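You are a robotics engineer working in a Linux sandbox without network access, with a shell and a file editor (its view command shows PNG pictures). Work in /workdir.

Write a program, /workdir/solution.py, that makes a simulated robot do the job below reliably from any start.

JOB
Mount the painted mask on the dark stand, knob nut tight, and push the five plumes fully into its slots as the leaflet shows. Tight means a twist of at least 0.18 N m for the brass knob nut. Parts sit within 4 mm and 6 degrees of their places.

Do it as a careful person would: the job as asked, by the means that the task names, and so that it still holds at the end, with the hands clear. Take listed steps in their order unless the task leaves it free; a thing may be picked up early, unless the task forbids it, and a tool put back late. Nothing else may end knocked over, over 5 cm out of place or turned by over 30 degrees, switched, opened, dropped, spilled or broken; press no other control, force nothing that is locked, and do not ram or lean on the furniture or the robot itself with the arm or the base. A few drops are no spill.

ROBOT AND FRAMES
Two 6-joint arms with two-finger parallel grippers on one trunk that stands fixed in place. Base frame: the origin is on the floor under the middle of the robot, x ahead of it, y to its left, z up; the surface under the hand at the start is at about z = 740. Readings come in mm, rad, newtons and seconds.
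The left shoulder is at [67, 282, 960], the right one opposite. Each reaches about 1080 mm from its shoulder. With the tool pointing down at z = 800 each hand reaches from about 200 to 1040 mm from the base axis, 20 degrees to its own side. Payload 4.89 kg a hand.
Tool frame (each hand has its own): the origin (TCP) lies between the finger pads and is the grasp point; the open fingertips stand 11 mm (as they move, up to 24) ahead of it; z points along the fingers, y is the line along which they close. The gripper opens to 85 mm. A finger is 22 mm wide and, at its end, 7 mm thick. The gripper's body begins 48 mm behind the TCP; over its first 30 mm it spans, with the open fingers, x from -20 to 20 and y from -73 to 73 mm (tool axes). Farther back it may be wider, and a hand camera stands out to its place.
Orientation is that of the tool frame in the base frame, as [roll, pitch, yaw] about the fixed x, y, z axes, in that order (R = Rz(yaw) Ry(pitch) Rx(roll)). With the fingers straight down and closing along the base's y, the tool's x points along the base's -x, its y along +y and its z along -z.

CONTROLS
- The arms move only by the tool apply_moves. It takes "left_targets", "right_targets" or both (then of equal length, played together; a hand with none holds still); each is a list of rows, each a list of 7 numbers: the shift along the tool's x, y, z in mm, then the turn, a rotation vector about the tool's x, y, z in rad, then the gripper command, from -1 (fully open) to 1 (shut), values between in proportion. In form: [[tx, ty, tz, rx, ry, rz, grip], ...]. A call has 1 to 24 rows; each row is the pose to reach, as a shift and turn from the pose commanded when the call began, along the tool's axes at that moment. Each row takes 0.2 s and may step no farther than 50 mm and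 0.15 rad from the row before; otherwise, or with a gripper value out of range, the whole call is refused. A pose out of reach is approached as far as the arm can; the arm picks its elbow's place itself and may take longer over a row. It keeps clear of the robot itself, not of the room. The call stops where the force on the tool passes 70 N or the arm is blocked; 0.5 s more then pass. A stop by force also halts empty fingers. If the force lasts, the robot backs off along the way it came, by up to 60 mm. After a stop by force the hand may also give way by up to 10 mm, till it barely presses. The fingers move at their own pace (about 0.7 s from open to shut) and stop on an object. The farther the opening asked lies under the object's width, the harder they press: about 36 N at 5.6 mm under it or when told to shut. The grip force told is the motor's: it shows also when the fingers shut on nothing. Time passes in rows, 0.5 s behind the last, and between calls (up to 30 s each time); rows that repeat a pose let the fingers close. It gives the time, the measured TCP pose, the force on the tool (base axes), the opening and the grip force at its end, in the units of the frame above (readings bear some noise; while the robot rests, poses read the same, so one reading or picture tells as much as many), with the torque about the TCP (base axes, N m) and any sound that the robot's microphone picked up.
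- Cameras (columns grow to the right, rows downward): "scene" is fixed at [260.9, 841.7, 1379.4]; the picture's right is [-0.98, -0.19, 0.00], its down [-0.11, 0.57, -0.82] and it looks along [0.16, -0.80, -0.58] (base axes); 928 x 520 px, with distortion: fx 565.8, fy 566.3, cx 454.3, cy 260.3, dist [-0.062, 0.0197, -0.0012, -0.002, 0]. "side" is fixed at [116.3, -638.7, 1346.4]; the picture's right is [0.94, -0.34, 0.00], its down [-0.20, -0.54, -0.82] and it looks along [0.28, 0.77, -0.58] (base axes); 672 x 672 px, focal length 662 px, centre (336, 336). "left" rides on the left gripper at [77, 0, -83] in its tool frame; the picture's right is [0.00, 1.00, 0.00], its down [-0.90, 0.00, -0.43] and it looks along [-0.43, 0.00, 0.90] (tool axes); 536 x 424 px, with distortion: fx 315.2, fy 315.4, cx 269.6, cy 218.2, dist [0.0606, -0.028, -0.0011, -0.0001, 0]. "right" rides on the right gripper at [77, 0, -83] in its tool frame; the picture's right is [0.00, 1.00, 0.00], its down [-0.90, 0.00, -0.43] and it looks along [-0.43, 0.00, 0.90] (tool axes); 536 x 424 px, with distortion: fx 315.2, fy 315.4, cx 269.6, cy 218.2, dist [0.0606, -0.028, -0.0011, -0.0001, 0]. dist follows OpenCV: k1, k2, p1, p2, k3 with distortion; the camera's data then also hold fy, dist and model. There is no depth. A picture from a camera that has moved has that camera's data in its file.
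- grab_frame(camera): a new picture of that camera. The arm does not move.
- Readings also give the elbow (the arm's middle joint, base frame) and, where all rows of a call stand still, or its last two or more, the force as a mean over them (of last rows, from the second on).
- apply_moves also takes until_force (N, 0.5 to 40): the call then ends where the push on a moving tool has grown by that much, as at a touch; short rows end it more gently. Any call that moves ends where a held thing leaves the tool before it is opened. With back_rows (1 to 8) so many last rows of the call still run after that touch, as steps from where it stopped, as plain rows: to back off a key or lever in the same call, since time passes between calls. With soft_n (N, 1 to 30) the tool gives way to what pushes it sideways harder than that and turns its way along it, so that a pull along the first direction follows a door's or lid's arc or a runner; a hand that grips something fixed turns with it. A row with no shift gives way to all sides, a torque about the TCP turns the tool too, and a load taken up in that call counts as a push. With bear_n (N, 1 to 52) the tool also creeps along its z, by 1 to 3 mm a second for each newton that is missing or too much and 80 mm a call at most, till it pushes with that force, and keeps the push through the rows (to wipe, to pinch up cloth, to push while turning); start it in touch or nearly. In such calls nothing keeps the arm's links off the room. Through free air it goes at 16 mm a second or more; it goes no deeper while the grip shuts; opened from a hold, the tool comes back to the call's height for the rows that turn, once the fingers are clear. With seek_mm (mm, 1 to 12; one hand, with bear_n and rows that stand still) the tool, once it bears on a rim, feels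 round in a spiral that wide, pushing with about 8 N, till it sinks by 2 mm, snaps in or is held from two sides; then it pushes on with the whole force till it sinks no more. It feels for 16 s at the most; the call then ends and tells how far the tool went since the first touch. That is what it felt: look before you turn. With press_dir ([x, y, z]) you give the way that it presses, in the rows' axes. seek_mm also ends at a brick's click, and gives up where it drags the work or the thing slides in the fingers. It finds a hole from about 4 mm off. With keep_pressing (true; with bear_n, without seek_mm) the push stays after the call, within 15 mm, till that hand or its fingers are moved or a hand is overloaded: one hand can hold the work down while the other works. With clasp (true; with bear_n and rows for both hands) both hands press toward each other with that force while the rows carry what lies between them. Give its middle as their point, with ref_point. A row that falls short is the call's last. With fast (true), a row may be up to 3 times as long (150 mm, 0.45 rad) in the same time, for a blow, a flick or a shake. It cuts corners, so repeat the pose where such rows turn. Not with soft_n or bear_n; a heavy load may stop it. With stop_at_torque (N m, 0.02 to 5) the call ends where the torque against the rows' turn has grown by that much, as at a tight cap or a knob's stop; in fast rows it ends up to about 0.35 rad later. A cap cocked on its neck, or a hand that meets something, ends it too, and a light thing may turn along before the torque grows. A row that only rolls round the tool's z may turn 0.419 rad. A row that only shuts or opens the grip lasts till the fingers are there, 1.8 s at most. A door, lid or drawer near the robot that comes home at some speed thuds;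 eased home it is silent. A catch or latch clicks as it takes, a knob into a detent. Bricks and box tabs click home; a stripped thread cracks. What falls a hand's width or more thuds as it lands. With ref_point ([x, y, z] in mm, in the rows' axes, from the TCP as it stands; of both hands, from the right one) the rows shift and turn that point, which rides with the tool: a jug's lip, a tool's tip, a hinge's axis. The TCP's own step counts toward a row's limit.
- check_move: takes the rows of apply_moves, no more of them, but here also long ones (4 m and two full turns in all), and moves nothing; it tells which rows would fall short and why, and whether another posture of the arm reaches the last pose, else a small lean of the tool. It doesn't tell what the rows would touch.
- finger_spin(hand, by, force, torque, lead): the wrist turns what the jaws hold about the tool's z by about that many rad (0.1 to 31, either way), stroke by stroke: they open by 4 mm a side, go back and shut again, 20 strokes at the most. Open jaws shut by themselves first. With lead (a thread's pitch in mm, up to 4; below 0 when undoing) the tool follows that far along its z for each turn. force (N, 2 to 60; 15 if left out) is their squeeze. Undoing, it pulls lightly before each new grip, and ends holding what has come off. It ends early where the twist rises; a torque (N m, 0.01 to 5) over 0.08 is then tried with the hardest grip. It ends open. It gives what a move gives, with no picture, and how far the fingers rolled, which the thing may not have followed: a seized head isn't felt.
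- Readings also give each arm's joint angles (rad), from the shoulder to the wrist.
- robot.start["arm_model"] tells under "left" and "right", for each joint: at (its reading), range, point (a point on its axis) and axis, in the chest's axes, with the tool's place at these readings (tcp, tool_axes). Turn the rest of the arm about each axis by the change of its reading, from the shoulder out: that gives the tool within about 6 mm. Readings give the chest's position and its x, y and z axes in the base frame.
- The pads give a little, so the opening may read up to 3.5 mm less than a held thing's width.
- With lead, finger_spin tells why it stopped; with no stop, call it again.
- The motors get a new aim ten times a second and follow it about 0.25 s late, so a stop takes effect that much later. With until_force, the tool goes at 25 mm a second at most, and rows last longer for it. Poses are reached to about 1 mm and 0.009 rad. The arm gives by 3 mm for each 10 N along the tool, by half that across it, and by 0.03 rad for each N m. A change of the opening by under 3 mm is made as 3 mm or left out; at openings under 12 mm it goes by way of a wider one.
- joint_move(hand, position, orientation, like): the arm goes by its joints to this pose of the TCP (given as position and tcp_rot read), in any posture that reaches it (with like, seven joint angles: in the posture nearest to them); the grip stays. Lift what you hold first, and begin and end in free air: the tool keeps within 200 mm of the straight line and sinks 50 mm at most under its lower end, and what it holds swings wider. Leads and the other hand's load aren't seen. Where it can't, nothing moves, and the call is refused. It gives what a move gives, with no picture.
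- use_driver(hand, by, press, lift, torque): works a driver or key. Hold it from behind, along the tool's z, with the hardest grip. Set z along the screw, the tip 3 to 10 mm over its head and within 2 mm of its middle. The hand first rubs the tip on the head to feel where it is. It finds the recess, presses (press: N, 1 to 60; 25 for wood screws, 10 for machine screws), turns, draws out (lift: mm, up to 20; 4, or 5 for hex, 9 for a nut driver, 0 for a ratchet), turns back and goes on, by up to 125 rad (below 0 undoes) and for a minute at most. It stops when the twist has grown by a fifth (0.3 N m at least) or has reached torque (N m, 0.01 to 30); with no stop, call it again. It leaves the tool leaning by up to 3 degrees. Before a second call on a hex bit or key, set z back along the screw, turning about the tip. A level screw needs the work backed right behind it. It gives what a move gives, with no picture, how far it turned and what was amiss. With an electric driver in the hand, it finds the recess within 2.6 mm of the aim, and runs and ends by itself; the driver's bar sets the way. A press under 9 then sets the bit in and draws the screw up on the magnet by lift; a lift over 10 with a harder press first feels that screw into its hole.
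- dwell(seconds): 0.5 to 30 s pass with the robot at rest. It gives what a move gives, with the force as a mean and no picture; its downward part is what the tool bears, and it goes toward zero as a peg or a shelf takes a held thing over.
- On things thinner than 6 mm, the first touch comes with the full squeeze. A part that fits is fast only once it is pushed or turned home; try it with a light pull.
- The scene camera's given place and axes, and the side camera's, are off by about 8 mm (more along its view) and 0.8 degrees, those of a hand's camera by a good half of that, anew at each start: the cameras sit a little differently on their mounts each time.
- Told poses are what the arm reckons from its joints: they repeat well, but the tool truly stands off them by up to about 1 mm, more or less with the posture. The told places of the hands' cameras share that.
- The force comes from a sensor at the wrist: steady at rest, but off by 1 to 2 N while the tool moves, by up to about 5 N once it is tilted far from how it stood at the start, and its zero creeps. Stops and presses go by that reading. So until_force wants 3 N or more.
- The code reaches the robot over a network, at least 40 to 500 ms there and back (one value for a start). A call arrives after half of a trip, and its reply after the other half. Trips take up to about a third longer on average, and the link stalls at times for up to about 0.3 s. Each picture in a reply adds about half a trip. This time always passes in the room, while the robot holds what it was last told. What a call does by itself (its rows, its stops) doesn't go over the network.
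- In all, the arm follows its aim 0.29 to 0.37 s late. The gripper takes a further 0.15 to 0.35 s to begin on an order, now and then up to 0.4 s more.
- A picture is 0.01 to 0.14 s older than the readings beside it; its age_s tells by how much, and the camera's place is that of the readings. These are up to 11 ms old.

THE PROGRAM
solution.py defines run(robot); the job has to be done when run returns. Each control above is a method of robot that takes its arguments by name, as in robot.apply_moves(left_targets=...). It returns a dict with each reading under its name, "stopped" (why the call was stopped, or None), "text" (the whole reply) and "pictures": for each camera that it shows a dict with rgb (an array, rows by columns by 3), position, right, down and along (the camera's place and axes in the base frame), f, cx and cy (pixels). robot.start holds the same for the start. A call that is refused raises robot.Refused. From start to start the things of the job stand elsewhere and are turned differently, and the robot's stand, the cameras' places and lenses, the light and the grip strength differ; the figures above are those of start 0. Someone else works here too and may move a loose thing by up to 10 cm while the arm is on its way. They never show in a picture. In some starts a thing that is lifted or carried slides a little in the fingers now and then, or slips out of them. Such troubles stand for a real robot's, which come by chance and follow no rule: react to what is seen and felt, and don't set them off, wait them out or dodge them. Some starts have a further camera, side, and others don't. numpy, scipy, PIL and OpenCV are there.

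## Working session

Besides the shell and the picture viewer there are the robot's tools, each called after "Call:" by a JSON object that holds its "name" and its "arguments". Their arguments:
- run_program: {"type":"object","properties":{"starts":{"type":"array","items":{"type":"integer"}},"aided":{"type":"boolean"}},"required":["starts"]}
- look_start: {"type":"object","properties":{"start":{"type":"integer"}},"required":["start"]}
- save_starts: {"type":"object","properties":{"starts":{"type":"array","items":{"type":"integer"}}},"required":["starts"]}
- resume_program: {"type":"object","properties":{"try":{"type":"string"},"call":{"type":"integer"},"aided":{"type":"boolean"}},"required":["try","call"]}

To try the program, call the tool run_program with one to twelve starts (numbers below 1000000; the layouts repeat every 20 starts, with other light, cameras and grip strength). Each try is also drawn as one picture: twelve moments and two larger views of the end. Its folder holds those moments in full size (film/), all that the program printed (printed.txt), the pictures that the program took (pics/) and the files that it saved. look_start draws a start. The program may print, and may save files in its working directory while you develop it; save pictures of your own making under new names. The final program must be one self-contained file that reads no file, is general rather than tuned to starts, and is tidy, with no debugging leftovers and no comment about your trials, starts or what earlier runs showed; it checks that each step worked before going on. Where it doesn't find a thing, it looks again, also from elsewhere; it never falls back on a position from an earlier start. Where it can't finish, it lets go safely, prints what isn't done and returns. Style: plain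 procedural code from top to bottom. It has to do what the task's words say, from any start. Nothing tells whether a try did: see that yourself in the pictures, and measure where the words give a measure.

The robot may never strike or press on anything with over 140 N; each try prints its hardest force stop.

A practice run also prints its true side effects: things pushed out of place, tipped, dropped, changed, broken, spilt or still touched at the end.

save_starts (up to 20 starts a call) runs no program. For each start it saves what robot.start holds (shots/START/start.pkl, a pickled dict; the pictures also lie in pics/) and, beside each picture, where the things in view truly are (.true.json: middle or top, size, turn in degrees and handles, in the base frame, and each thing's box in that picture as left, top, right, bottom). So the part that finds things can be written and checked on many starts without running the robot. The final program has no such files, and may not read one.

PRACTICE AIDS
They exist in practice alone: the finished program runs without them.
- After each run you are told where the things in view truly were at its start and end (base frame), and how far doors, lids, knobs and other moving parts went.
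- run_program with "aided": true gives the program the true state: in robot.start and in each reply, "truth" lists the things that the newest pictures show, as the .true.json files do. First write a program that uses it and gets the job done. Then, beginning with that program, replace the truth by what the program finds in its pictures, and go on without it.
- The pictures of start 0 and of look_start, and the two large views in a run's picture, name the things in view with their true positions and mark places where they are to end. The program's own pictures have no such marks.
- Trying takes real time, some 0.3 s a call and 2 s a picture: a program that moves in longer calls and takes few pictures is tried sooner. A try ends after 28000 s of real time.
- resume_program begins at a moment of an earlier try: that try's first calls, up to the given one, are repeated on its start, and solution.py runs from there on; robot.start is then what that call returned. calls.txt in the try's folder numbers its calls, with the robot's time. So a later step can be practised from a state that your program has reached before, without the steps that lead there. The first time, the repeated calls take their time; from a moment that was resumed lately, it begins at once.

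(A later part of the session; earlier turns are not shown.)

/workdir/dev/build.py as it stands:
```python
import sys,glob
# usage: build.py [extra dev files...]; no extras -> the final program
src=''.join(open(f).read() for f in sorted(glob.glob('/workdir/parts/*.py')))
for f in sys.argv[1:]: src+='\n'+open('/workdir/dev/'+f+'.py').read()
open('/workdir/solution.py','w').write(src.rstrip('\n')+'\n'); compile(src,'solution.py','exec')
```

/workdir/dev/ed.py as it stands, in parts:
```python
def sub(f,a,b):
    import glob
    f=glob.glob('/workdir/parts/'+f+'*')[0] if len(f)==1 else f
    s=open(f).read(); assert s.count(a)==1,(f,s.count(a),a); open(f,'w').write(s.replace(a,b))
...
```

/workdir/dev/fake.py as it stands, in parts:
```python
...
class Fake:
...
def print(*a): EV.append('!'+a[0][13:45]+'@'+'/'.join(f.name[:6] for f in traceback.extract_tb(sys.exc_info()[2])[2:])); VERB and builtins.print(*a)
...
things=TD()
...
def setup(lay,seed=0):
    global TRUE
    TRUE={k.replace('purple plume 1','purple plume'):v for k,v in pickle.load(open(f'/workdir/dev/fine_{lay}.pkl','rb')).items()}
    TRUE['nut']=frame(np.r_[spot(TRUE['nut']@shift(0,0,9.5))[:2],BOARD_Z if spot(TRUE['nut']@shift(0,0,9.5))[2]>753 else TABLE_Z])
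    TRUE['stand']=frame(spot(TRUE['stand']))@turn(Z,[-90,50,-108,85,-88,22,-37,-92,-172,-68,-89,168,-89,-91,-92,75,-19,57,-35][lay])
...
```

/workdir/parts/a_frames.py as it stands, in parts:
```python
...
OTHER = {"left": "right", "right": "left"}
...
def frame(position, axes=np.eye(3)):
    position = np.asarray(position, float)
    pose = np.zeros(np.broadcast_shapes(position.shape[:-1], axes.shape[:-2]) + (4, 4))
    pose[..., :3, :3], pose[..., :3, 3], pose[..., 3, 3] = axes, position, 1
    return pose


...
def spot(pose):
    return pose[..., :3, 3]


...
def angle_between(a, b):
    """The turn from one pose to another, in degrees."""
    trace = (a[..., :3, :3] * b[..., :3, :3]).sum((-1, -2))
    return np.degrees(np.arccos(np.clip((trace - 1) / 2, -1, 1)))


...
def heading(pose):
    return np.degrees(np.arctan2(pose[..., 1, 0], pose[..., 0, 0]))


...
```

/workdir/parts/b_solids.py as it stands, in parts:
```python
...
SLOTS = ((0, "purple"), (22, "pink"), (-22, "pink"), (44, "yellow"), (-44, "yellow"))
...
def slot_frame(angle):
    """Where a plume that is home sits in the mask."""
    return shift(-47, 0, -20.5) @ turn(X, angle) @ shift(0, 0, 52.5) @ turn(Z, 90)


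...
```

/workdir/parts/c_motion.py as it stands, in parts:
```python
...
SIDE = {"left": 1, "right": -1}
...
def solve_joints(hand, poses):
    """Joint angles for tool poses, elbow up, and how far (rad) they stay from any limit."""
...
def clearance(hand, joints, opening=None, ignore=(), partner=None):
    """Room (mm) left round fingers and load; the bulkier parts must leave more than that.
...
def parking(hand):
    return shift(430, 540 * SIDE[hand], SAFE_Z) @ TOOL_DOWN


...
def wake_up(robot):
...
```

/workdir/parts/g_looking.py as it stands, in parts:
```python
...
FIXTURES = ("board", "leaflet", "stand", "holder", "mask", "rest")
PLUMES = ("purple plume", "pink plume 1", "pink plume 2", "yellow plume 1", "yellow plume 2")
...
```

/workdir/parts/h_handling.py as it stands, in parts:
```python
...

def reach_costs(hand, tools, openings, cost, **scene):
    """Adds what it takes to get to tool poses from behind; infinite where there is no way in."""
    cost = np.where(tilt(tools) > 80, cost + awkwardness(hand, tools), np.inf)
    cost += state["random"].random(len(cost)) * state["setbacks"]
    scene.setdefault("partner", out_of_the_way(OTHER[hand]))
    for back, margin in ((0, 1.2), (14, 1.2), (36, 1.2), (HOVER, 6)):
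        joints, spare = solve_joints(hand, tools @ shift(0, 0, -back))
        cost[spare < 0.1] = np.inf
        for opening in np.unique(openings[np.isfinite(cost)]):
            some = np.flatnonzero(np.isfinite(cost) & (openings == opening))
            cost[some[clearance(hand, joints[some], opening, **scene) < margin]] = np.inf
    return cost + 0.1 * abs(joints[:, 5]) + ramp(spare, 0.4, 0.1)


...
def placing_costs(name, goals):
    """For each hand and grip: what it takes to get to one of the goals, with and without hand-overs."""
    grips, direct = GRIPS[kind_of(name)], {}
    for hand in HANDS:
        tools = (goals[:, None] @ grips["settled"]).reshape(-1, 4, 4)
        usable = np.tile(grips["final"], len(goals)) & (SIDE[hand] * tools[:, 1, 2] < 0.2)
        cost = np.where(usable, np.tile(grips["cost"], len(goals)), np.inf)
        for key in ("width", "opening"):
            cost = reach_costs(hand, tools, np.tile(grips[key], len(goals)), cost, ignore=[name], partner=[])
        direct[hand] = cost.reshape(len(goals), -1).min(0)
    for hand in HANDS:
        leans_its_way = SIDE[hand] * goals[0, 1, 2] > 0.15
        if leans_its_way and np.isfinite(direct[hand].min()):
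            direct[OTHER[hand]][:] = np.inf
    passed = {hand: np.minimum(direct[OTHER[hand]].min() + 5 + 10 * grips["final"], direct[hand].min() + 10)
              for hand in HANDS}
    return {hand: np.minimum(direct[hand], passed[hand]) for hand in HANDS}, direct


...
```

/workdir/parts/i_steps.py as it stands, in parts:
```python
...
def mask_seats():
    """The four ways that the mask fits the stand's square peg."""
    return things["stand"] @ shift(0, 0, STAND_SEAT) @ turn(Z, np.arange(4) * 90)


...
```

```bash
cd /workdir && cat parts/g_looking.py dev/hook.py dev/lg.sh; cat dev/ed.py
```

```text
# ---------------------------------------------------------------- looking for the things

FIXTURES = ("board", "leaflet", "stand", "holder", "mask", "rest")
PLUMES = ("purple plume", "pink plume 1", "pink plume 2", "yellow plume 1", "yellow plume 2")
LEAST_SCORE = {"board": 0.35, "leaflet": 0.1, "stand": 0.4, "holder": 0.3, "mask": 0.15, "rest": 0.2,
               "nut": 0.35, **dict.fromkeys(PLUME_LENGTH, 0.15)}
GOOD_FIT = {"stand": 0.25, "mask": 0.26, "nut": 0.3, **dict.fromkeys(PLUME_LENGTH, 0.36)}
FOCUS = {"stand": ([0, 0, 120], 105, 36), "mask": ([-30, 0, 15], 165, 27), "nut": ([0, 0, 10], 160, 27),
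         **dict.fromkeys(PLUME_LENGTH, ([0, 0, 35], 180, 27))}


def look(hand):
    """Takes a picture. The camera's told place also tells where the tool has settled."""
    picture = state["robot"].grab_frame(camera=hand)["pictures"][hand]
    told, mounts = pointing(picture["position"], picture["along"], picture["right"]), state["camera"][hand]["told"]
    mounts.append(as_six(inverse(tool_pose(hand) @ CAMERA_MOUNT) @ told))
    state["aim"][hand] = state["tool"][hand] = told @ inverse(CAMERA_MOUNT @ nudge(np.mean(mounts, 0)))
    if state["held"][hand]:
        things[state["held"][hand]] = tool_pose(hand) @ state["in hand"][hand]
    return view_of(hand, picture)


def presence(name, views, slack=2.5):
    """The share of a thing's paints that show within so many mm of their places; near 1 if few are in view."""
    pose, found = things[name], [np.ones(int(5 * slack))]
    for view, look, covers in sights_of(name, views):
        points = apply(pose, look["skin"])
        pixels, depth = project(view, points)
        shown = np.flatnonzero(inside(view, pixels, 3) & (depth > 30))
        shown = shown[~hidden(spot(view["pose"]), points[shown], apply(pose, look["triangles"]))]
        covered = hidden(spot(view["pose"]), points[shown], covers)
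        shown = shown[~covered]
        found.append(np.ones(covered.sum() // 4))
        for k, paint in enumerate(look["palette"]):
            dots = shown[look["skin paints"][shown] == k]
            if len(dots) and paint not in ("mat", "ground", "any"):
                grow = 1 + int(slack * view["lens"][0, 0] / depth[dots].mean() / 1.5)
                found.append(sample(cv2.dilate(likeness(view, paint), None, iterations=grow), pixels[None, dots])[0])
    return np.concatenate(found).mean()


def least_presence(name):
    return 0.55 if name in FIXTURES else 0.7


def expect(name, views, slack=2.5):
    """Makes sure that each view shows a thing where it is thought to be."""
    if min(presence(name, [view], slack) for view in views) < least_presence(name):
        if holder_of(name):
            raise Trouble(f"the {name} does not lie in the fingers as it should")
        lose(name, "is not where it was")


def look_at(hand, target, distance, lean, earlier=(), subjects=(), lowest=0):
    """Pictures a point from about so far and so slanted, with a free sight, and unlike the earlier views."""
    bearings, leans = np.radians(grid(np.arange(0, 360, 20) + state["random"].uniform(0, 20),
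                                      np.unique(np.clip(lean + np.array([-36, -24, -12, 0, 12]), 3, 80))))
    ways = rows_of(np.sin(leans) * np.cos(bearings), np.sin(leans) * np.sin(bearings), -np.cos(leans))
    cost = abs(np.degrees(leans) - lean) / 30
    for view in earlier:
        apart = np.degrees(np.arccos(np.clip(ways @ unit(target - spot(view["pose"])), -1, 1)))
        cost += 4 * ramp(apart, 15 + lean, 0)
    covers = thing_boxes(name for name in things if name not in ("board", *subjects))
    covers += hand_boxes(OTHER[hand], *out_of_the_way(OTHER[hand]))
    rays = pointing(target, -ways, X + Y)
    beam = rows_of(0, 0, np.arange(16, 200, 6), 0)
    cost += 3 * ramp(gap(rays, beam, covers), 8, -3)
    way, far, roll = grid(range(len(ways)), [1, 1.2, 1.45, 1.8], range(0, 360, 45))
    way, roll = way.astype(int), np.radians(roll)
    sideways = rows_of(-np.sin(bearings), np.cos(bearings), 0)[way]
    right = np.cos(roll)[:, None] * sideways + np.sin(roll)[:, None] * np.cross(ways[way], sideways)
    goals = pointing(target - distance * far[:, None] * ways[way], ways[way], right) @ inverse(CAMERA_MOUNT)
    cost = cost[way] + 2 * far + 0.4 * awkwardness(hand, goals)
    high = goals[:, 2, 3] > lowest
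    goal = easiest(hand, goals[high], cost[high], 18, (85, 30))
    if goal is None:
        raise Trouble(f"the {hand} arm finds no place to look from")
    travel(hand, goal)
    set_opening(hand, 85)
    view = look(hand)
    for name in FIXTURES[2:]:
        if name in things and name not in subjects and not holder_of(name):
            expect(name, [view], 5)
    return view


def nearest_free_hand(point):
    free = [hand for hand in HANDS if is_idle(hand)]
    return max(free, key=lambda hand: SIDE[hand] * point[1])


def calibrate(hand):
    """Sets a camera's white balance by the mat and its place by the finger pads. Gives a view."""
    camera = state["camera"][hand]
    for x in (480, 380, 600, 700):
        travel(hand, pointing([x, 50 + 170 * SIDE[hand], SAFE_Z + 111], -Z, Y) @ inverse(CAMERA_MOUNT))
        colour, share = mat_colour(look(hand)["image"])
        if share > 0.04:
            camera["gain"] = camera["gain"] * MAT_COLOUR / colour
            views = []
            for opening in (18, 50, 85):
                set_opening(hand, opening)
                views.append(look(hand))
            mount, fit = fit_mount(views)
            if fit > 0.25:
                camera["mount"] = mount
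                return dict(views[-1], pose=tool_pose(hand) @ mount)
    raise Trouble(f"the {hand} camera does not show the work mat and the fingers")


def overview(targets, count, lean):
    """So many views of each target, from high up."""
    views = []
    for hand in HANDS:
        if state["held"][hand]:
            park(hand)
    for target in targets:
        own = []
        for _ in range(count):
            own.append(look_at(nearest_free_hand(target), target, 465, lean, own, FIXTURES, SAFE_Z - 10))
        views += own
    return views


def loose_things():
    return [name for name in PLUMES + ("nut",) if name in things and name not in state["joined"] and not holder_of(name)]


def find(*wanted):
    """Looks for the things that are missing: first where they were, then all over the table."""
    random = state["random"]
    for attempt in range(5):
        missing = [name for name in FIXTURES + wanted if name not in things]
        if not missing:
            return
        if attempt == 4:
            raise Trouble(f"the {missing[0]} is nowhere to be seen")
        if "board" in missing:
            names, views = ["board"], [calibrate(hand) for hand in HANDS]
        elif attempt == 0 and state["setbacks"] < 2 and all(name in state["last seen"] for name in missing):
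            names, views = missing, overview([np.r_[spot(state["last seen"][missing[0]])[:2], BOARD_Z]], 3, 15)
        else:
            places = rows_of(0, [-420, -200, 20, 260], 0) + random.normal(0, 30 * (attempt > 1), (4, 3)) * (X + Y)
            names, views = FIXTURES + PLUMES + ("nut",), overview(apply(things["board"], places), 2, max(12 * attempt, 15))
        moved = [name for name in (*FIXTURES[2:], *loose_things())
                 if name in things and not holder_of(name) and presence(name, views, 5) < least_presence(name)]
        for name in moved:
            if name in things:
                forget(name)
        for name in names if set(moved) <= set(names) else []:
            if name == "board" or name not in (*things, *state["joined"]):
                pose, score, area = search(name, views)
                if score > LEAST_SCORE[kind_of(name)] * area:
                    locate(name, pose)


def refine(name, views, spread, starts=None, reach=12, part=None):
    """Fits a thing, or a part of it, to the edges in the views, from the best of some first guesses."""
    sights = [(view, LOOK.get(part, look), covers) for view, look, covers in sights_of(name, views)]
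    fits = [fit_edges(sights, start, spread, reach) for start in ([things[name]] if starts is None else starts)]
    pose, fit = max(fits, key=lambda one: one[1])
    locate(name, pose)
    return fit


def measure(name, views):
    """Finds the exact pose of a thing that lies or stands near where it is thought to be."""
    pose, kind = things[name], kind_of(name)
    if kind == "stand" and name in state["joined"]:
        measure("mask", views)
        return refine(name, views, [0.5, 0.5, 0.3, 0.0002, 0.0002, 0.001], reach=5, part="stud")
    if kind == "stand":
        refine(name, views, [3, 3, 1, 0.003, 0.003, 0.001], reach=14)
        starts = things[name] @ turn(Z, np.arange(-2, 3) * 18)
        return refine(name, views, [0.3, 0.3, 0.3, 0.0002, 0.0002, 0.2], starts, 5, "peg")
    if kind == "mask":
        return refine(name, views, [3, 3, 3, 0.04, 0.04, 0.04], reach=14)
    searched = search(name, views, pose)[0]
    if kind == "nut":
        middle = shift(0, 0, NUT_HEIGHT / 2)
        ways = np.concatenate([turn(X, np.array([0, 180])), turn(Z, np.arange(8) * 45) @ turn(X, 90)])
        starts = frame(spot(searched @ middle)) @ ways @ inverse(middle)
        return refine(name, views, [2, 2, 2, 0.15, 0.15, 0.01], starts, 8)
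    return refine(name, views, [3, 3, 3, 0.05, 0.05, 0.15], [pose, searched], 10)


def close_views(hand, name, count):
    point, distance, lean = FOCUS[kind_of(name)]
    target = spot(things[name] @ frame(point))
    views = [look_at(hand, target, 240, 20, [], [name])]
    while len(views) < count:
        expect(name, views, 12)
        views.append(look_at(hand, target, distance, lean, views, [name]))
    return views


def inspect(name, hand=None):
    """Looks closely at a thing from several sides and measures it. Gives the views."""
    find(name)
    small = name not in FIXTURES
    views = close_views(hand or nearest_free_hand(spot(things[name])), name, 2 if small else 3)
    fit = measure(name, views)
    expect(name, views)
    if fit < GOOD_FIT[kind_of(name)] * (1 - state["setbacks"] / 24):
        lose(name, "does not look as it should")
    return views



# ======== practice logging (not part of the final program)
import builtins as _b, pickle as _pk, time as _t, traceback as _tb, copy as _cp, os as _os
_LOG=[]; _SNAP={}
def log(*a):
    a=[np.round(x,2).tolist() if isinstance(x,(np.ndarray,float,np.floating)) else x for x in a]
    with open('out.txt','a') as f: _b.print('%4.0f c%d'%(state.get('reply',{}).get('time',0),_Spy.calls),*a,file=f)
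_NT=[]
def print(*a):
    log('!!!',*a); _b.print('c%d'%_Spy.calls,a[0].replace('Trouble: the ','')); _NT.append(a)
    if len(_NT)>13 or len(_NT)>3 and len(set(_NT[-4:]))==1: raise RuntimeError('enough')
def pz(T): return '(%.1f %.1f %.1f h%.1f t%.1f)'%(*spot(T),heading(T),tilt(T)) if T is not None else None
def dz(A,B): return '[%.1f %.1f %.1f r %.1f %.1f %.1f]'%tuple(as_six(inverse(A)@B)*[1,1,1,57.3,57.3,57.3])
def _snap(): return _cp.deepcopy(({k:v for k,v in state.items() if k not in('robot','reply')},things))
class _Spy:
    calls=0; name=''; truth=None
    def __init__(s,r): s.r=r; s.start=r.start; s.Refused=r.Refused
    def __getattr__(s,n):
        def f(**k):
            r=getattr(s.r,n)(**k); _Spy.calls+=1
            if n=='grab_frame':
                c=k['camera']; p=dict(r['pictures'][c]); p['rgb']=cv2.imencode('.png',np.asarray(p['rgb']))[1]
                p.update(cam=c,name=_Spy.name,truth=r.get('truth'),call=_Spy.calls,snap=_snap(),read={a:b for a,b in state['reply'].items() if a not in('pictures','text','arm_model','truth')}); _LOG.append(p); _Spy.truth=r.get('truth')
            elif n!='check_move':
                ex=[l[:150] for l in r['text'].split('\n') if not l.startswith(('left_','right_','chest','time','left joints','right joints','stopped','stops so'))]
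                h=k.get('hand') or ('left' if 'left_targets' in k else 'right')
                if r['stopped'] or ex or 'bear_n' in k: log('     *',n[:6],h,*['%s=%s'%(a,b) for a,b in k.items() if 'targets' not in a and a not in('press_dir','hand')],r[h+'_position'],'F',r[h+'_wrist_force'],'w',r[h+'_width'],(r['stopped'] or '').replace('the force on the tool changed by as much as was asked','touch').split('; the commanded')[0],ex or '')
            return r
        return f
def _wrap(name,pre=None,post=None):
    g=globals(); f=g[name]
    def w(*a,**k):
        c=pre(*a,**k) if pre else None
        r=f(*a,**k)
        if post: post(r,c,*a,**k)
        return r
    g[name]=w
def _co(step,*d):
    if step.__name__ in('mount_mask','screw_nut_on','push_plume_in','check_whole','set_down'): _SNAP[_Spy.calls]=_snap(); log('=====',step.__name__,d)
_wrap('succeeds',_co)
_wrap('make_room',lambda n:log(' make_room',n))
_wrap('confirm',None,lambda r,c,n,h,v:log('  confirm',n,_ix(v),'f%.2f'%_Spy.fit))
_wrap('look',None,lambda r,c,h:r.update(idx=len(_LOG)-1))
_ix=lambda vs:','.join(v['hand'][0]+str(v['idx']) for v in vs)
_wrap('measure',lambda n,v:things[n],lambda r,c,n,v:log('  measure',n,_ix(v),pz(things[n]),dz(c,things[n]),'f%.2f p%.2f'%(r,min(presence(n,[w]) for w in v))))
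_wrap('refine',None,lambda r,c,*a,**k:setattr(_Spy,'fit',r))
_wrap('measure_load',lambda n,v:things[n],lambda r,c,n,v:log('  load',n,_ix(v),dz(c,things[n]),'f%.2f p%.2f'%(_Spy.fit,presence(n,v))))
_wrap('take',lambda h,n,g,v:things[n],lambda r,c,h,n,g,v:log(' took',h,n,'grip',g,'cost %.1f'%GRIPS[kind_of(n)]['cost'][g],'w',opening_now(h),reading(h,'gripper_force'),'F',reading(h,'wrist_force'),'tool',pz(tool_pose(h)),dz(c,tool_pose(h)@state['in hand'][h]),'f%.2f'%_Spy.fit))
_wrap('search',None,lambda r,c,n,v,near=None:near is None and log('  search',n,pz(r[0]),'q%.2f'%(r[1]/(r[2]+1e-9)),'a%.0f'%r[2]))
_wrap('fit_mount',None,lambda r,c,v:log('  mount',_ix(v),dz(CAMERA_MOUNT,r[0]),r[1]))
_wrap('lose',lambda n,w:log('  lose',n,w,pz(things.get(n)),'pic',len(_LOG)-1))
_wrap('offset',None,lambda r,c,n,g:log('  offset',n,dz(g,things[n])))
_wrap('touch_down',None,lambda r,c,h,t,n:log(' touched',h,n,pz(tool_pose(h)),'dz %.1f'%(tool_pose(h)-t)[2,3]))
_run=run
def run(robot):
    t0=_t.time()
    try: _run(_Spy(robot))
    except Exception:
        log(_tb.format_exc()); _b.print('CRASH',_tb.format_exc()[-(22 if 'enough' in _tb.format_exc() else 300):])
    finally:
        log('END real %.0f cpu %.0f pictures %d'%(_t.time()-t0,_t.process_time(),len(_LOG))); _pk.dump(_LOG,open('log.pkl','wb')); _pk.dump(_SNAP,open('snap.pkl','wb'))
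#!/bin/bash
# lg.sh RUN_START from to
f=$(ls -d /workdir/runs/${1/_/_start})/out.txt
awk -v a=$2 -v b=$3 '{c=substr($2,2)+0; if (c>=a && c<=b) print}' $f | sed -E 's/^ *[0-9]+ //; s/apply_ //; s/until_force/uf/; s/stopped in row//; s/ \((left|right) hand\)//; s/  */ /g; s/ plume//; s/-0\.0\b/0/g; s/\.0\b//g; s/,//g' | cut -c1-170 | uniq
def sub(f,a,b):
    import glob
    f=glob.glob('/workdir/parts/'+f+'*')[0] if len(f)==1 else f
    s=open(f).read(); assert s.count(a)==1,(f,s.count(a),a); open(f,'w').write(s.replace(a,b))
def redef(f,name,new):
    import glob,re
    f=glob.glob('/workdir/parts/'+f+'*')[0]; s=open(f).read()
    m=re.search(r'^def '+name+r'\(.*?(?=\n\n\n|\Z)',s,re.S|re.M); assert m,name
    open(f,'w').write(s[:m.start()]+new.strip('\n')+s[m.end():] if new.strip() else s[:m.start()]+s[m.end()+3:])
```

```bash
cd /workdir && cat dev/t28.py; cat dev/fake.py | head -120
```

```text
__name__='x'; exec(open('/workdir/dev/fake.py').read())
lay=9; setup(lay); R=Fake(lay); wake_up(R); things.update({k:TRUE[k] for k in FIXTURES})
for x,y in eval(sys.argv[1]):
    row=''
    for yaw in range(-180,180,15):
        things['stand']=shift(x,y,749)@turn(Z,yaw)
        row+=('|' if yaw%90==0 else '')+'.#'[int(slots_in_reach(mask_seats()[0]))]
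    builtins.print(x,y,row)
# kinematic stand-in for the robot: tests the planning alone, with no pictures
exec(open('/workdir/dev/dv.py').read())
import traceback, builtins
VERB='-v' in sys.argv
class Fake:
    class Refused(Exception): pass
    def __init__(s,lay):
        s.start=pickle.load(open(f'/workdir/shots/{lay}/start.pkl','rb')); s.r={k:v for k,v in s.start.items() if k!='pictures'}; s.t=0; s.n=0; s.want={}; s.w={h:85 for h in HANDS}
    def put(s,h,T):
        j,sp=solve_joints(h,T[None]); J=np.zeros(7); J[REAL_JOINTS]=j[0]
        if sp[0]<-.05: EV.append('REACH%.2f'%sp[0])
        s.r=dict(s.r); s.r.update({h+'_position':spot(T).tolist(),h+'_tcp_rot':Rotation.from_matrix(T[:3,:3]).as_euler('xyz').tolist(),h+'_joint angles':J})
    def apply_moves(s,**k):
        h='left' if 'left_targets' in k else 'right'; rows=np.array(k[h+'_targets']); s.n+=1
        P=nudge(np.r_[np.zeros((1,6)),rows[:,:6]]); d=as_six(inverse(P[:-1])@P[1:])
        assert length(d[:,:3]).max()<=50 and length(d[:,3:]).max()<=.15 and len(rows)<=24
        s.t+=1+(max(.2*len(rows),length(d[:,:3]).sum()/25) if 'until_force' in k else .2*len(rows))
        T=state['aim'][h]@P[-1]; stop=None; fs=[f.name for f in traceback.extract_stack()]; f=k.get('until_force')
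        if 'touch_down' in fs and f==4: T=shift(0,0,11)@T; stop='touch'
        if 'set_down' in fs and f==4: T=shift(0,0,20)@T; stop='touch'
        if fs[-4]=='carry_to' and fs[-5] in('lower_mask_on_peg','set_nut_on_stud','push_plume_in'):
            I=state['in hand'][h]; T=T@I@shift(0,0,{'l':5,'s':5.3,'p':7}[fs[-5][0]])@inverse(I); stop='touch'
        s.put(h,T); w=(1-rows[-1,6])*42.5
        if w>0: s.want.pop(h,None) if 'take' not in fs or 'let_go' in fs else None
        s.r[h+'_width']=w if w>0 else s.want.get(h,0); s.r['stopped']=stop; s.r['time']=s.t
        return s.r
    def finger_spin(s,hand,**k):
        s.t+=200; s.r=dict(s.r,stopped='rose to the torque'); s.r[hand+'_width']=42; return s.r
EV=[]
def print(*a): EV.append('!'+a[0][13:45]+'@'+'/'.join(f.name[:6] for f in traceback.extract_tb(sys.exc_info()[2])[2:])); VERB and builtins.print(*a)
def ev(x): EV.append(x); VERB and builtins.print('%4.0f cpu%3.0f'%(R.t,time.process_time()-T0),x)
def look(hand): R.t+=1; return {'hand':hand,'pose':tool_pose(hand)@CAMERA_MOUNT}
presence=lambda *a,**k:1.; measure=lambda *a:.6; measure_load=lambda *a:None; refine=lambda *a,**k:.6
class TD(dict):
    def pop(s,n): TRUE[n]=s[n]; return dict.pop(s,n)
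things=TD()
def find(*w):
    if 'board' not in things:
        for h in HANDS: travel(h,pointing([480,50+170*SIDE[h],SAFE_Z+111],-Z,Y)@inverse(CAMERA_MOUNT))
        things.update(TRUE); R.t+=40
    for n in w:
        if n not in things:
            overview([np.r_[spot(state['last seen'][n])[:2],BOARD_Z]],3,15)
            things[n]=state['last seen'][n]
_take=take
def take(h,n,g,e):
    G=GRIPS[kind_of(n)]; R.want[h]=G['width'][g]; giver=holder_of(n); _take(h,n,g,e); ev('>%s%.0f'%(h[0].upper(),G['cost'][g]) if giver else '%s:%s%.1f'%(h[0].upper(),n[:2],G['cost'][g]))
_td=touch_down
def touch_down(h,t,n): _td(h,t,n); d=spot(t@shift(0,0,24)-things['stand']); ev('DRAG%s%.0f'%(n[:2],180-tilt(t)) if n!='stand' else 's%.0f'%(np.degrees(np.arctan2(d[1],d[0]))))
def setup(lay,seed=0):
    global TRUE
    TRUE={k.replace('purple plume 1','purple plume'):v for k,v in pickle.load(open(f'/workdir/dev/fine_{lay}.pkl','rb')).items()}
    TRUE['nut']=frame(np.r_[spot(TRUE['nut']@shift(0,0,9.5))[:2],BOARD_Z if spot(TRUE['nut']@shift(0,0,9.5))[2]>753 else TABLE_Z])
    TRUE['stand']=frame(spot(TRUE['stand']))@turn(Z,[-90,50,-108,85,-88,22,-37,-92,-172,-68,-89,168,-89,-91,-92,75,-19,57,-35][lay])
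import copy
_travel=travel; FAILS=[]
def travel(h,g,margin=14.):
    try: _travel(h,g,margin)
    except Trouble:
        pickle.dump((h,g,{k:v for k,v in state.items() if k!='robot'},dict(things)),open('/tmp/fail_%d_%d.pkl'%(lay,R.n),'wb')); raise
if __name__=='__main__':
  for lay in eval(sys.argv[1]):
    setup(lay); R=Fake(lay); EV.clear(); T0=time.process_time()
    try: run(R)
    except Exception: EV.append(traceback.format_exc()[-700:])
    builtins.print('L%d yaw%.0f t%.0f n%d cpu%.0f'%(lay,(heading(TRUE['stand'])+45)%90-45,R.t,R.n,time.process_time()-T0),'|'.join(EV),flush=True)
```

```bash
cd /workdir && export OMP_NUM_THREADS=1 OPENBLAS_NUM_THREADS=1 && python3 - <<'E'
exec(open('dev/ed.py').read())
sub('h','''        usable = np.tile(grips["final"], len(goals)) & (SIDE[hand] * tools[:, 1, 2] < 0.2)
''','''        usable = np.tile(grips["final"], len(goals)) & (SIDE[hand] * tools[:, 1, 2] < 0.2)
        joints, spare = solve_joints(hand, frame(80 * goals[0, :3, 2]) @ tools[usable])
        usable[usable] = (spare > 0.1) & (clearance(hand, joints, 0, [name], partner=[]) > 8)
''')
E
python3 dev/build.py hook; python3 dev/t28.py "((288,160),(320,100))"; (python3 dev/fake.py "[9]" &  python3 dev/fake.py "[15,18]"; wait)
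```

```text
288 160 |##..##|######|..####|######
320 100 |######|######|######|######
L9 yaw22 t1345 n418 cpu98 L:ma0.0|L:nu0.4|s-38|R:pu0.0|>L0|s-38|DRAGpi0|L:pi0.0|>R0|s-8|R:pi0.0|>L0|s22|DRAGye0|L:ye2.4|>R0|s-38|L:ye0.8|>R2|!right hand cannot bring the yell@line_u|!right hand cannot bring the yell@line_u|!right hand cannot bring the yell@line_u|R:ye2.1|!right hand cannot bring the yell@line_u|!right hand cannot bring the yell@line_u|!right hand cannot bring the yell@line_u|L:ye2.8|>R2|!right hand cannot bring the yell@line_u|!right hand cannot bring the yell@line_u|!h a yellow plume into the slot a@|!ck the whole.@
L15 yaw-15 t1233 n376 cpu106 L:ma0.0|L:nu0.0|s-75|R:pu0.6|>L0|s-75|DRAGye20|L:pi0.0|>R0|s-45|R:pi0.0|>L0|s45|L:ye0.3|>R0|s-75|R:ye0.0|>L0|s45
L18 yaw-35 t1230 n376 cpu85 L:ma0.0|L:nu0.4|s-65|R:pu0.6|>L0|s-65|DRAGpi20|L:pi0.6|>R0|s-65|R:pi0.0|>L0|s-5|L:ye1.8|>R0|s-95|R:ye0.0|>L0|s25
```

```bash
cd /workdir && export OMP_NUM_THREADS=1 OPENBLAS_NUM_THREADS=1 && python3 - <<'E'
exec(open('dev/ed.py').read())
sub('h','''        usable[usable] = (spare > 0.1) & (clearance(hand, joints, 0, [name], partner=[]) > 8)
''','''        usable[usable] = (spare > 0.1) & (clearance(hand, joints, 0, **scene) > 8)
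''')
sub('h','''        tools = (goals[:, None] @ grips["settled"]).reshape(-1, 4, 4)
''','''        tools = (goals[:, None] @ grips["settled"]).reshape(-1, 4, 4)
        scene = {"ignore": [name], "partner": [parking(OTHER[hand])]}
''')
sub('h','''cost, ignore=[name], partner=[])
        direct''','''cost, **scene)
        direct''')
E
python3 dev/build.py hook; cat > dev/t32.py <<'E'
__name__='x'; exec(open('/workdir/dev/fake.py').read())
for lay in range(19):
    setup(lay); R=Fake(lay); wake_up(R); things.update({k:TRUE[k] for k in FIXTURES}); out=[]
    for seat in sorted(mask_seats(), key=lambda seat: angle_between(seat, things["board"]))[:4 if lay in (9,15,18) else 1]:
        things.update({name: seat @ slot_frame(angle) for name, (angle, _) in zip(PLUMES, SLOTS)})
        c=[{h:round(float(v.min()),1) for h,v in placing_costs(name, things[name][None])[1].items()} for name in PLUMES[-2:]]
        out.append('%.0f %s'%(heading(seat),[list(x.values()) for x in c]))
    builtins.print(lay,spot(things['stand'])[:2].round(),*out,flush=True)
E
python3 dev/t32.py
```

```text
0 [438. 161.] 0 [[inf, 0.9], [-0.7, inf]]
1 [481. 131.] -40 [[inf, 0.9], [-0.6, inf]]
2 [416. 178.] -18 [[inf, 1.0], [-0.9, inf]]
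3 [493. 188.] -5 [[inf, 1.0], [-0.9, inf]]
4 [482. 186.] 2 [[inf, 1.0], [-0.8, inf]]
5 [448. 110.] 22 [[inf, 0.7], [0.1, inf]]
6 [376. 107.] -37 [[inf, 0.7], [-0.5, inf]]
7 [428.  61.] -2 [[inf, 0.4], [-0.2, inf]]
8 [481. 168.] 8 [[inf, 0.9], [-0.7, inf]]
9 [288. 160.] 22 [[inf, 0.9], [inf, inf]] -68 [[1.6, inf], [-0.5, inf]] 112 [[0.0, inf], [inf, 2.7]] -158 [[1.3, inf], [inf, 1.1]]
10 [471. 137.] 1 [[inf, 0.8], [-0.6, inf]]
11 [402. 147.] -12 [[inf, 0.8], [-0.7, inf]]
12 [534. 168.] 1 [[inf, 0.9], [-0.7, inf]]
13 [435. 215.] -1 [[inf, 1.1], [-1.0, inf]]
14 [529.  56.] -2 [[inf, 0.4], [-0.1, inf]]
15 [286. 148.] -15 [[inf, 0.8], [-0.2, inf]] 75 [[inf, 1.3], [1.1, inf]] -105 [[inf, inf], [inf, 1.7]] 165 [[-0.6, inf], [inf, 0.7]]
16 [434. 125.] -19 [[inf, 0.7], [-0.6, inf]]
17 [401.  54.] -33 [[inf, 0.5], [-0.2, inf]]
18 [299. 183.] -35 [[inf, 1.1], [-0.9, inf]] 55 [[inf, 1.2], [inf, inf]] -125 [[inf, inf], [inf, 1.6]] 145 [[-0.6, inf], [inf, 0.8]]
```

```bash
cd /workdir && export OMP_NUM_THREADS=1 OPENBLAS_NUM_THREADS=1 && (python3 dev/fake.py "[9]" &  python3 dev/fake.py "[5]"; wait)
```

```text
L9 yaw22 t1323 n405 cpu95 L:ma0.0|L:nu0.4|s-68|R:pu0.0|>L0|s-68|DRAGpi0|R:pi0.0|>L0|s-128|R:pi0.0|>L0|s-38|DRAGye0|R:ye2.4|>L2|s-128|R:ye0.8|>L0|s-8
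L5 yaw22 t1192 n368 cpu126 L:ma0.0|L:nu0.4|s-38|R:pu0.3|>L0|s-38|L:pi0.0|>R0|s-8|R:pi1.1|>L0|s22|L:ye1.8|>R0|s-38|R:ye0.0|>L0|s22
```

Call:
{"name": "run_program", "arguments": {"starts": [29,52,41,27]}}

```text
start 29: the program ran to its end; ended at 1827 s after 799 calls; force stops 0; side effects: none; picture: runs/013_start29/film.png
truly, at the start (base frame, mm): dark mask stand middle [289.0, 160.0, 821.0], turned -68.0 degrees; painted festival mask middle [386.0, 399.0, 818.0], turned -91.0 degrees; yellow plume middle [317.0, -191.0, 753.0], turned 1.0 degrees; pink plume middle [316.0, -72.0, 754.0], turned -168.0 degrees; purple plume middle [501.0, -266.0, 744.0], turned 90.0 degrees; pink plume middle [405.0, 125.0, 753.0], turned -24.0 degrees; yellow plume middle [303.0, -95.0, 754.0], turned -180.0 degrees; brass knob nut middle [291.0, 441.0, 758.0], turned -16.0 degrees; plume leaflet middle [690.0, 85.0, 873.0], turned -90.0 degrees; plume holder middle [371.0, -90.0, 762.0], turned -91.0 degrees; plume project board middle [384.0, 164.0, 744.0], turned -91.0 degrees
truly, at the end (base frame, mm): dark mask stand middle [289.0, 163.0, 821.0], turned -69.0 degrees; painted festival mask middle [277.0, 192.0, 850.0], turned -159.0 degrees; yellow plume middle [214.0, 183.0, 906.0], turned 22.0 degrees; pink plume middle [238.0, 192.0, 931.0], turned 21.0 degrees; purple plume middle [272.0, 206.0, 944.0], turned 22.0 degrees; pink plume middle [306.0, 219.0, 931.0], turned -159.0 degrees; yellow plume middle [330.0, 229.0, 906.0], turned 20.0 degrees; brass knob nut middle [289.0, 163.0, 890.0], turned 5.0 degrees; purple ribbon reel middle [415.0, -600.0, 748.0], turned -90.0 degrees; pale mask rest middle [402.0, 401.0, 801.0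], turned -91.0 degrees; blue gem packet middle [320.0, -595.0, 748.0], turned -84.0 degrees
c94 nut slipped out of the fingers.
c109 nut is not where it was.
c207 purple plume slipped out of the fingers.
c471 fingers find no room round the pink plume 2.

start 52: the program ran to its end; ended at 1596 s after 647 calls; force stops 0; side effects: none; picture: runs/013_start52/film.png
truly, at the start (base frame, mm): dark mask stand middle [534.0, 168.0, 821.0], turned -89.0 degrees; painted festival mask middle [495.0, 403.0, 818.0], turned -89.0 degrees; yellow plume middle [415.0, 217.0, 754.0], turned -23.0 degrees; pink plume middle [438.0, 117.0, 753.0], turned -136.0 degrees; purple plume middle [366.0, 128.0, 753.0], turned -148.0 degrees; pink plume middle [472.0, -341.0, 744.0], turned 3.0 degrees; yellow plume middle [385.0, 5.0, 754.0], turned -17.0 degrees; brass knob nut middle [350.0, 353.0, 758.0], turned -111.0 degrees; pale mask rest middle [511.0, 403.0, 801.0], turned -89.0 degrees; plume holder middle [491.0, -87.0, 762.0], turned -89.0 degrees; plume project board middle [499.0, 168.0, 744.0], turned -89.0 degrees; plume leaflet middle [834.0, 94.0, 873.0], turned -94.0 degrees
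truly, at the end (base frame, mm): dark mask stand middle [532.0, 170.0, 821.0], turned -86.0 degrees; painted festival mask middle [500.0, 167.0, 850.0], turned -86.0 degrees; yellow plume middle [416.0, 218.0, 754.0], turned -23.0 degrees; pink plume middle [439.0, 119.0, 753.0], turned -136.0 degrees; purple plume middle [485.0, 167.0, 944.0], turned 96.0 degrees; pink plume middle [487.0, 131.0, 931.0], turned -88.0 degrees; yellow plume middle [386.0, 7.0, 754.0], turned -17.0 degrees; brass knob nut middle [532.0, 170.0, 890.0], turned -25.0 degrees; plume project board middle [500.0, 170.0, 744.0], turned -89.0 degrees; plume holder middle [492.0, -85.0, 762.0], turned -89.0 degrees; plume leaflet middle [834.0, 94.0, 873.0], turned -94.0 degrees; pale mask rest middle [511.0, 405.0, 801.0], turned -89.0 degrees
c77 mask does not go down the peg.
c123 nut does not lie in the fingers as it should.
c125 left hand cannot bring the nut to its place.
c125 left hand cannot bring the nut to its place.
c175 nut does not go onto the stud.
c190 nut does not go onto the stud.
c191 left hand cannot bring the nut to its place.
c429 pink plume 2 is not home.
c466 pink plume 2 is not home.
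c508 pink plume 2 is not home.
c529 pink plume 2 missed its slot.
c568 pink plume 2 is not home.
c606 pink plume 2 is not home.
c647 pink plume 2 is not home.
CRASH 
RuntimeError: enough

start 41: the program ran to its end; ended at 1356 s after 527 calls; force stops 0; side effects: none; picture: runs/013_start41/film.png
truly, at the start (base frame, mm): dark mask stand middle [482.0, 130.0, 821.0], turned 50.0 degrees; painted festival mask middle [484.0, 371.0, 818.0], turned -88.0 degrees; yellow plume middle [345.0, 84.0, 750.0], turned 61.0 degrees; pink plume middle [577.0, 20.0, 753.0], turned -29.0 degrees; purple plume middle [554.0, 73.0, 753.0], turned -29.0 degrees; pink plume middle [579.0, -127.0, 753.0], turned 151.0 degrees; yellow plume middle [429.0, -141.0, 754.0], turned -31.0 degrees; brass knob nut middle [347.0, 256.0, 758.0], turned 57.0 degrees; pale mask rest middle [500.0, 372.0, 801.0], turned -88.0 degrees; plume holder middle [496.0, -119.0, 762.0], turned -88.0 degrees; plume project board middle [495.0, 136.0, 744.0], turned -88.0 degrees; plume leaflet middle [807.0, 222.0, 873.0], turned -95.0 degrees
truly, at the end (base frame, mm): dark mask stand middle [483.0, 132.0, 821.0], turned 50.0 degrees; painted festival mask middle [459.0, 153.0, 850.0], turned -130.0 degrees; yellow plume middle [488.0, 210.0, 906.0], turned 50.0 degrees; pink plume middle [471.0, 190.0, 931.0], turned -130.0 degrees; purple plume middle [448.0, 162.0, 944.0], turned 50.0 degrees; pink plume middle [424.0, 135.0, 931.0], turned 48.0 degrees; yellow plume middle [407.0, 115.0, 906.0], turned 47.0 degrees; brass knob nut middle [483.0, 132.0, 890.0], turned 15.0 degrees; blue gem packet middle [420.0, -595.0, 748.0], turned -84.0 degrees; purple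 ribbon reel middle [515.0, -600.0, 748.0], turned -90.0 degrees; pale mask rest middle [501.0, 373.0, 801.0], turned -88.0 degrees

start 27: the program ran to its end; ended at 1483 s after 581 calls; force stops 0; side effects: none; picture: runs/013_start27/film.png
truly, at the start (base frame, mm): dark mask stand middle [429.0, 60.0, 821.0], turned -92.0 degrees; painted festival mask middle [399.0, 296.0, 818.0], turned -92.0 degrees; yellow plume middle [322.0, 36.0, 754.0], turned 45.0 degrees; pink plume middle [299.0, -232.0, 753.0], turned 36.0 degrees; purple plume middle [378.0, -404.0, 744.0], turned 58.0 degrees; pink plume middle [336.0, -16.0, 753.0], turned -114.0 degrees; yellow plume middle [245.0, -21.0, 752.0], turned -129.0 degrees; brass knob nut middle [340.0, 373.0, 758.0], turned -8.0 degrees; plume leaflet middle [714.0, 108.0, 873.0], turned -86.0 degrees; pale mask rest middle [414.0, 296.0, 801.0], turned -92.0 degrees; plume holder middle [377.0, -193.0, 762.0], turned -92.0 degrees; plume project board middle [394.0, 61.0, 744.0], turned -92.0 degrees
truly, at the end (base frame, mm): dark mask stand middle [430.0, 62.0, 821.0], turned -92.0 degrees; painted festival mask middle [398.0, 63.0, 850.0], turned -92.0 degrees; yellow plume middle [385.0, 126.0, 906.0], turned 89.0 degrees; pink plume middle [382.0, 27.0, 931.0], turned -93.0 degrees; purple plume middle [383.0, 63.0, 944.0], turned -93.0 degrees; pink plume middle [385.0, 100.0, 931.0], turned -91.0 degrees; yellow plume middle [381.0, 1.0, 906.0], turned 87.0 degrees; brass knob nut middle [430.0, 62.0, 890.0], turned -98.0 degrees; purple ribbon reel middle [415.0, -700.0, 748.0], turned -90.0 degrees; blue gem packet middle [320.0, -695.0, 748.0], turned -84.0 degrees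; pale mask rest middle [415.0, 297.0, 801.0], turned -91.0 degrees
```

```bash
cd /workdir && dev/lg.sh 013_52 40 135
```

```text
c43 measure stand l16l17l18 (534.6 168.4 748.8 h91.5 t0.1) [0.9 1.5 -0.2 r -0.1 0 -46.2] f0.42 p1.00
c50 measure mask l19l20l21 (527.7 403.7 829.9 h0.4 t1.3) [-1.4 -0.2 0 r 0.7 -0.1 0.7] f0.40 p0.77
c56 took left mask grip 8 cost 0 w 25.9 39.8 F [0.5 0.3 -0.1] tool (527.4 403.8 857.4 h-179.6 t178.8) [0.3 0.2 0.5 r 0.1 0.1 0] f0.39
c70 measure stand r24r25 (538.5 162.2 749.6 h89.3 t0.1) [-6.3 -3.8 0.8 r 0.2 -0.1 -2.3] f0.48 p0.92
c70 load mask r24r25 [0.2 -3.7 -1.5 r -2.6 2.7 -2.9] f0.25 p0.90
c72 * left uf=10 [537 165.3 919.8] F [-1.9 0 -0.2] w 25.9 2: touch 
c72 offset mask [-0.2 0.8 29.6 r -0.1 0.1 -0.1]
c73 * left bear_n=12 [536.2 165.1 906.4] F [-6.7 2.8 12.8] w 25.9 
c74 * left uf=10 [536.3 165.1 905.9] F [-3.1 -0.5 0.9] w 25.9 2: touch 
c74 offset mask [-1.1 0.7 15.7 r 0.2 0.6 -0.1]
c75 * left bear_n=12 [536.1 165.7 905.2] F [-8.8 3.1 12.8] w 25.9 
c76 * left uf=10 [535.9 165.7 904.6] F [-3.4 0.1 -0.4] w 25.9 2: touch 
c76 offset mask [-1.3 1.3 14.4 r 0.2 0.2 -0.1]
c77 !!! Trouble: the mask does not go down the peg.
c78 ===== mount_mask ()
c88 measure stand r27r28 (535.1 168.4 752.8 h87.8 t0.1) [6.1 3.5 3.1 r 0 0 -1.5] f0.51 p1.00
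c88 load mask r27r28 [-3 2.8 5.6 r 2.9 -0.3 2.5] f0.32 p0.91
c90 * left uf=10 [536 168.8 904.2] F [-1.7 0.2 0] w 25.9 3: touch 
c90 offset mask [-0.7 0 16.5 r 0.3 -0.1 0]
c91 * left bear_n=12 [536 168.4 898.8] F [-3.2 -0.6 -0.9] w 25.9 
c92 * left uf=10 [536 168.5 889.1] F [-2.1 -1.4 -1.5] w 25.9 1: touch 
c92 offset mask [-0.8 -0.4 1.4 r 0.2 0.2 0]
c102 measure mask l29l30l31 (536.3 168.8 862.4 h0.2 t2.5) [1.8 0.8 -3.8 r 0.4 -2.7 2.4] f0.41 p0.85
c102 offset mask [1 0.5 -2.4 r 0.6 -2.5 2.4]
c102 ===== screw_nut_on ()
c102 offset nut [178.8 193.7 -135.9 r 62.6 -7.1 21.3]
c107 measure nut l32l33 (351.2 354.1 748.7 h0 t0.7) [-2.5 -8.8 4.3 r -60.3 -46.6 -97.1] f0.44 p1.00
c112 took left nut grip 56 cost 0 w 28.1 39.7 F [-0.3 -0.1 0.8] tool (350.7 354.9 776.1 h-179.8 t179) [0 0.7 0 r -0.1 -0.2 0.2] f0.43
c123 measure mask r36r37 (537 168.3 858.9 h-0.5 t0.9) [0.6 -0.5 -3.5 r -1.5 2.5 -0.7] f0.23 p0.86
c123 measure stand r36r37 (530.1 167.3 749.6 h87.1 t2.6) [0.3 -0.1 -3.4 r 0 0 -0.7] f0.24 p0.91
c123 !!! Trouble: the nut does not lie in the fingers as it should.
c125 ===== screw_nut_on ()
c125 !!! Trouble: the left hand cannot bring the nut to its place.
c125 ===== screw_nut_on ()
c125 !!! Trouble: the left hand cannot bring the nut to its place.
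c125 ===== set_down ('left')
c128 * left uf=4 [583.3 314.1 776.1] F [-0.7 0.3 -0.9] w 28.1 3: touch 
c132 ===== screw_nut_on ()
```

```bash
cd /workdir && dev/lg.sh 013_52 385 470
```

```text
c400 measure mask l93l94 (533 169.8 862.2 h2.5 t0.1) [0.1 0.2 0.1 r 0 0 0] f0.37 p0.93
c400 load pink 2 l93l94 [1.1 -1 0.5 r -0.1 0.8 1.4] f0.46 p1.00
c408 * left uf=4 [584.6 144.7 793.8] F [-0.7 -1.4 -0.1] w 0 1: touch 
c408 touched left stand (584.6 144.7 793.8 h-179.8 t140.1) dz -2.1
c409 * left bear_n=20 keep_pressing=True [584.5 144.7 793.6] F [0.7 -0.3 20.2] w 0 
c410 * right uf=8 [487.4 116.9 961.2] F [1.1 -0.2 1.1] w 1.9 2: touch 
c410 offset pink 2 [-0.3 0.1 0.6 r -0.1 0.1 0.2]
c411 * right bear_n=18 [487.6 117.1 961.3] F [-1 -8.1 14.8] w 1.9 
c411 offset pink 2 [0 -0.2 0.6 r -0.1 0.1 0.3]
c429 measure mask r96r97 (531.3 170.4 862.9 h2.5 t1.3) [-1.7 0.6 0.8 r 0.1 1.2 0] f0.28 p0.92
c429 offset pink 2 [-0.1 -0.3 4.1 r -2 0.6 1.2]
c429 !!! Trouble: the pink 2 is not home.
c430 ===== push_plume_in (22 'pink')
c430 offset pink 1 [-109.6 14.1 -101.4 r 81.3 113.9 95.1]
c430 offset pink 2 [-0.1 -0.3 4.1 r -2 0.6 1.2]
c435 measure pink 2 l98l99 (486.8 147.8 889.9 h91.5 t21.7) [-1.4 -0.4 -5.8 r 0.9 0 -1.7] f0.43 p1.00
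c442 took right pink 2 grip 2 cost 0.2 w 1.9 33 F [-0.6 -0.5 0.9] tool (487.5 122.1 962.1 h-88.5 t169.7) [-1.5 0.6 -0.3 r -0.1 -0.6 -0.1] f0.45
c448 * left uf=4 [582.4 145.4 794.3] F [-1.3 -1.9 0.6] w 0 1: touch 
c448 touched left stand (582.4 145.4 794.3 h179.9 t139.9) dz -2.3
c449 * left bear_n=20 keep_pressing=True [582.4 145.4 794] F [0.3 -1.2 21.2] w 0 
c450 * right uf=8 [488 122.8 962.2] F [0.3 -1.6 2.9] w 1.9 1: touch 
c450 offset pink 2 [-3.2 -0.4 -2 r -0.7 0.5 -0.4]
c451 * right bear_n=18 [488.1 122.6 962] F [-0.9 -9.1 15.8] w 1.9 
c451 offset pink 2 [-3.2 -0.5 -2.2 r -0.8 0.3 -0.4]
c466 measure mask r102r103 (529 171.8 863.4 h2.6 t1.3) [-2.2 1.5 0.4 r -0.3 0 0.1] f0.29 p0.92
c466 offset pink 2 [-1.3 -2.8 3.7 r 5 1.7 -4.5]
c466 !!! Trouble: the pink 2 is not home.
c469 ===== push_plume_in (22 'pink')
c469 offset pink 1 [-110.6 12 -101.8 r 81 113.7 95.3]
c469 offset pink 2 [-1.3 -2.8 3.7 r 5 1.7 -4.5]
```

```bash
cd /workdir && export OMP_NUM_THREADS=1 && cat dev/show.py; dev/lg.sh 013_52 0 40 | grep -i mount; python3 dev/show.py 013_52 "[96,97,102,103]" "mask,pink plume 2" 2 1.4
```

```text
# show.py RUN "idx" names cols scale [box r]  : overlays things as known at the NEXT picture (green) and at this one (red)
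from dv import *
L=load(sys.argv[1]); idx=eval(sys.argv[2]); keys=sys.argv[3].split(','); sc=float(sys.argv[5]); ims=[]
for i in idx:
    v=W(L[i]); ns=[n for n in things if any(k in n for k in keys if k)]
    box=None
    if len(sys.argv)>6 and ns: r=float(sys.argv[6]); box=(apply(things[ns[0]],LOOK[kind_of(ns[0])]['skin']).mean(0),(r,r))
    ims.append(draw(v,[(n,things[n],(0,0,255)) for n in ns],sc,box))
mont(ims,'dev/v.png',int(sys.argv[4]),1,[f"{i} {L[i]['cam']} c{L[i]['call']}" for i in idx])
c9 mount l1l2l3 [0.7 4.5 -1.9 r 0.2 -0.1 0.2] 0.46
c18 mount r5r6r7 [0.1 -2.1 2.8 r -0.5 0.4 0.5] 0.31
c36 ===== mount_mask ()
```

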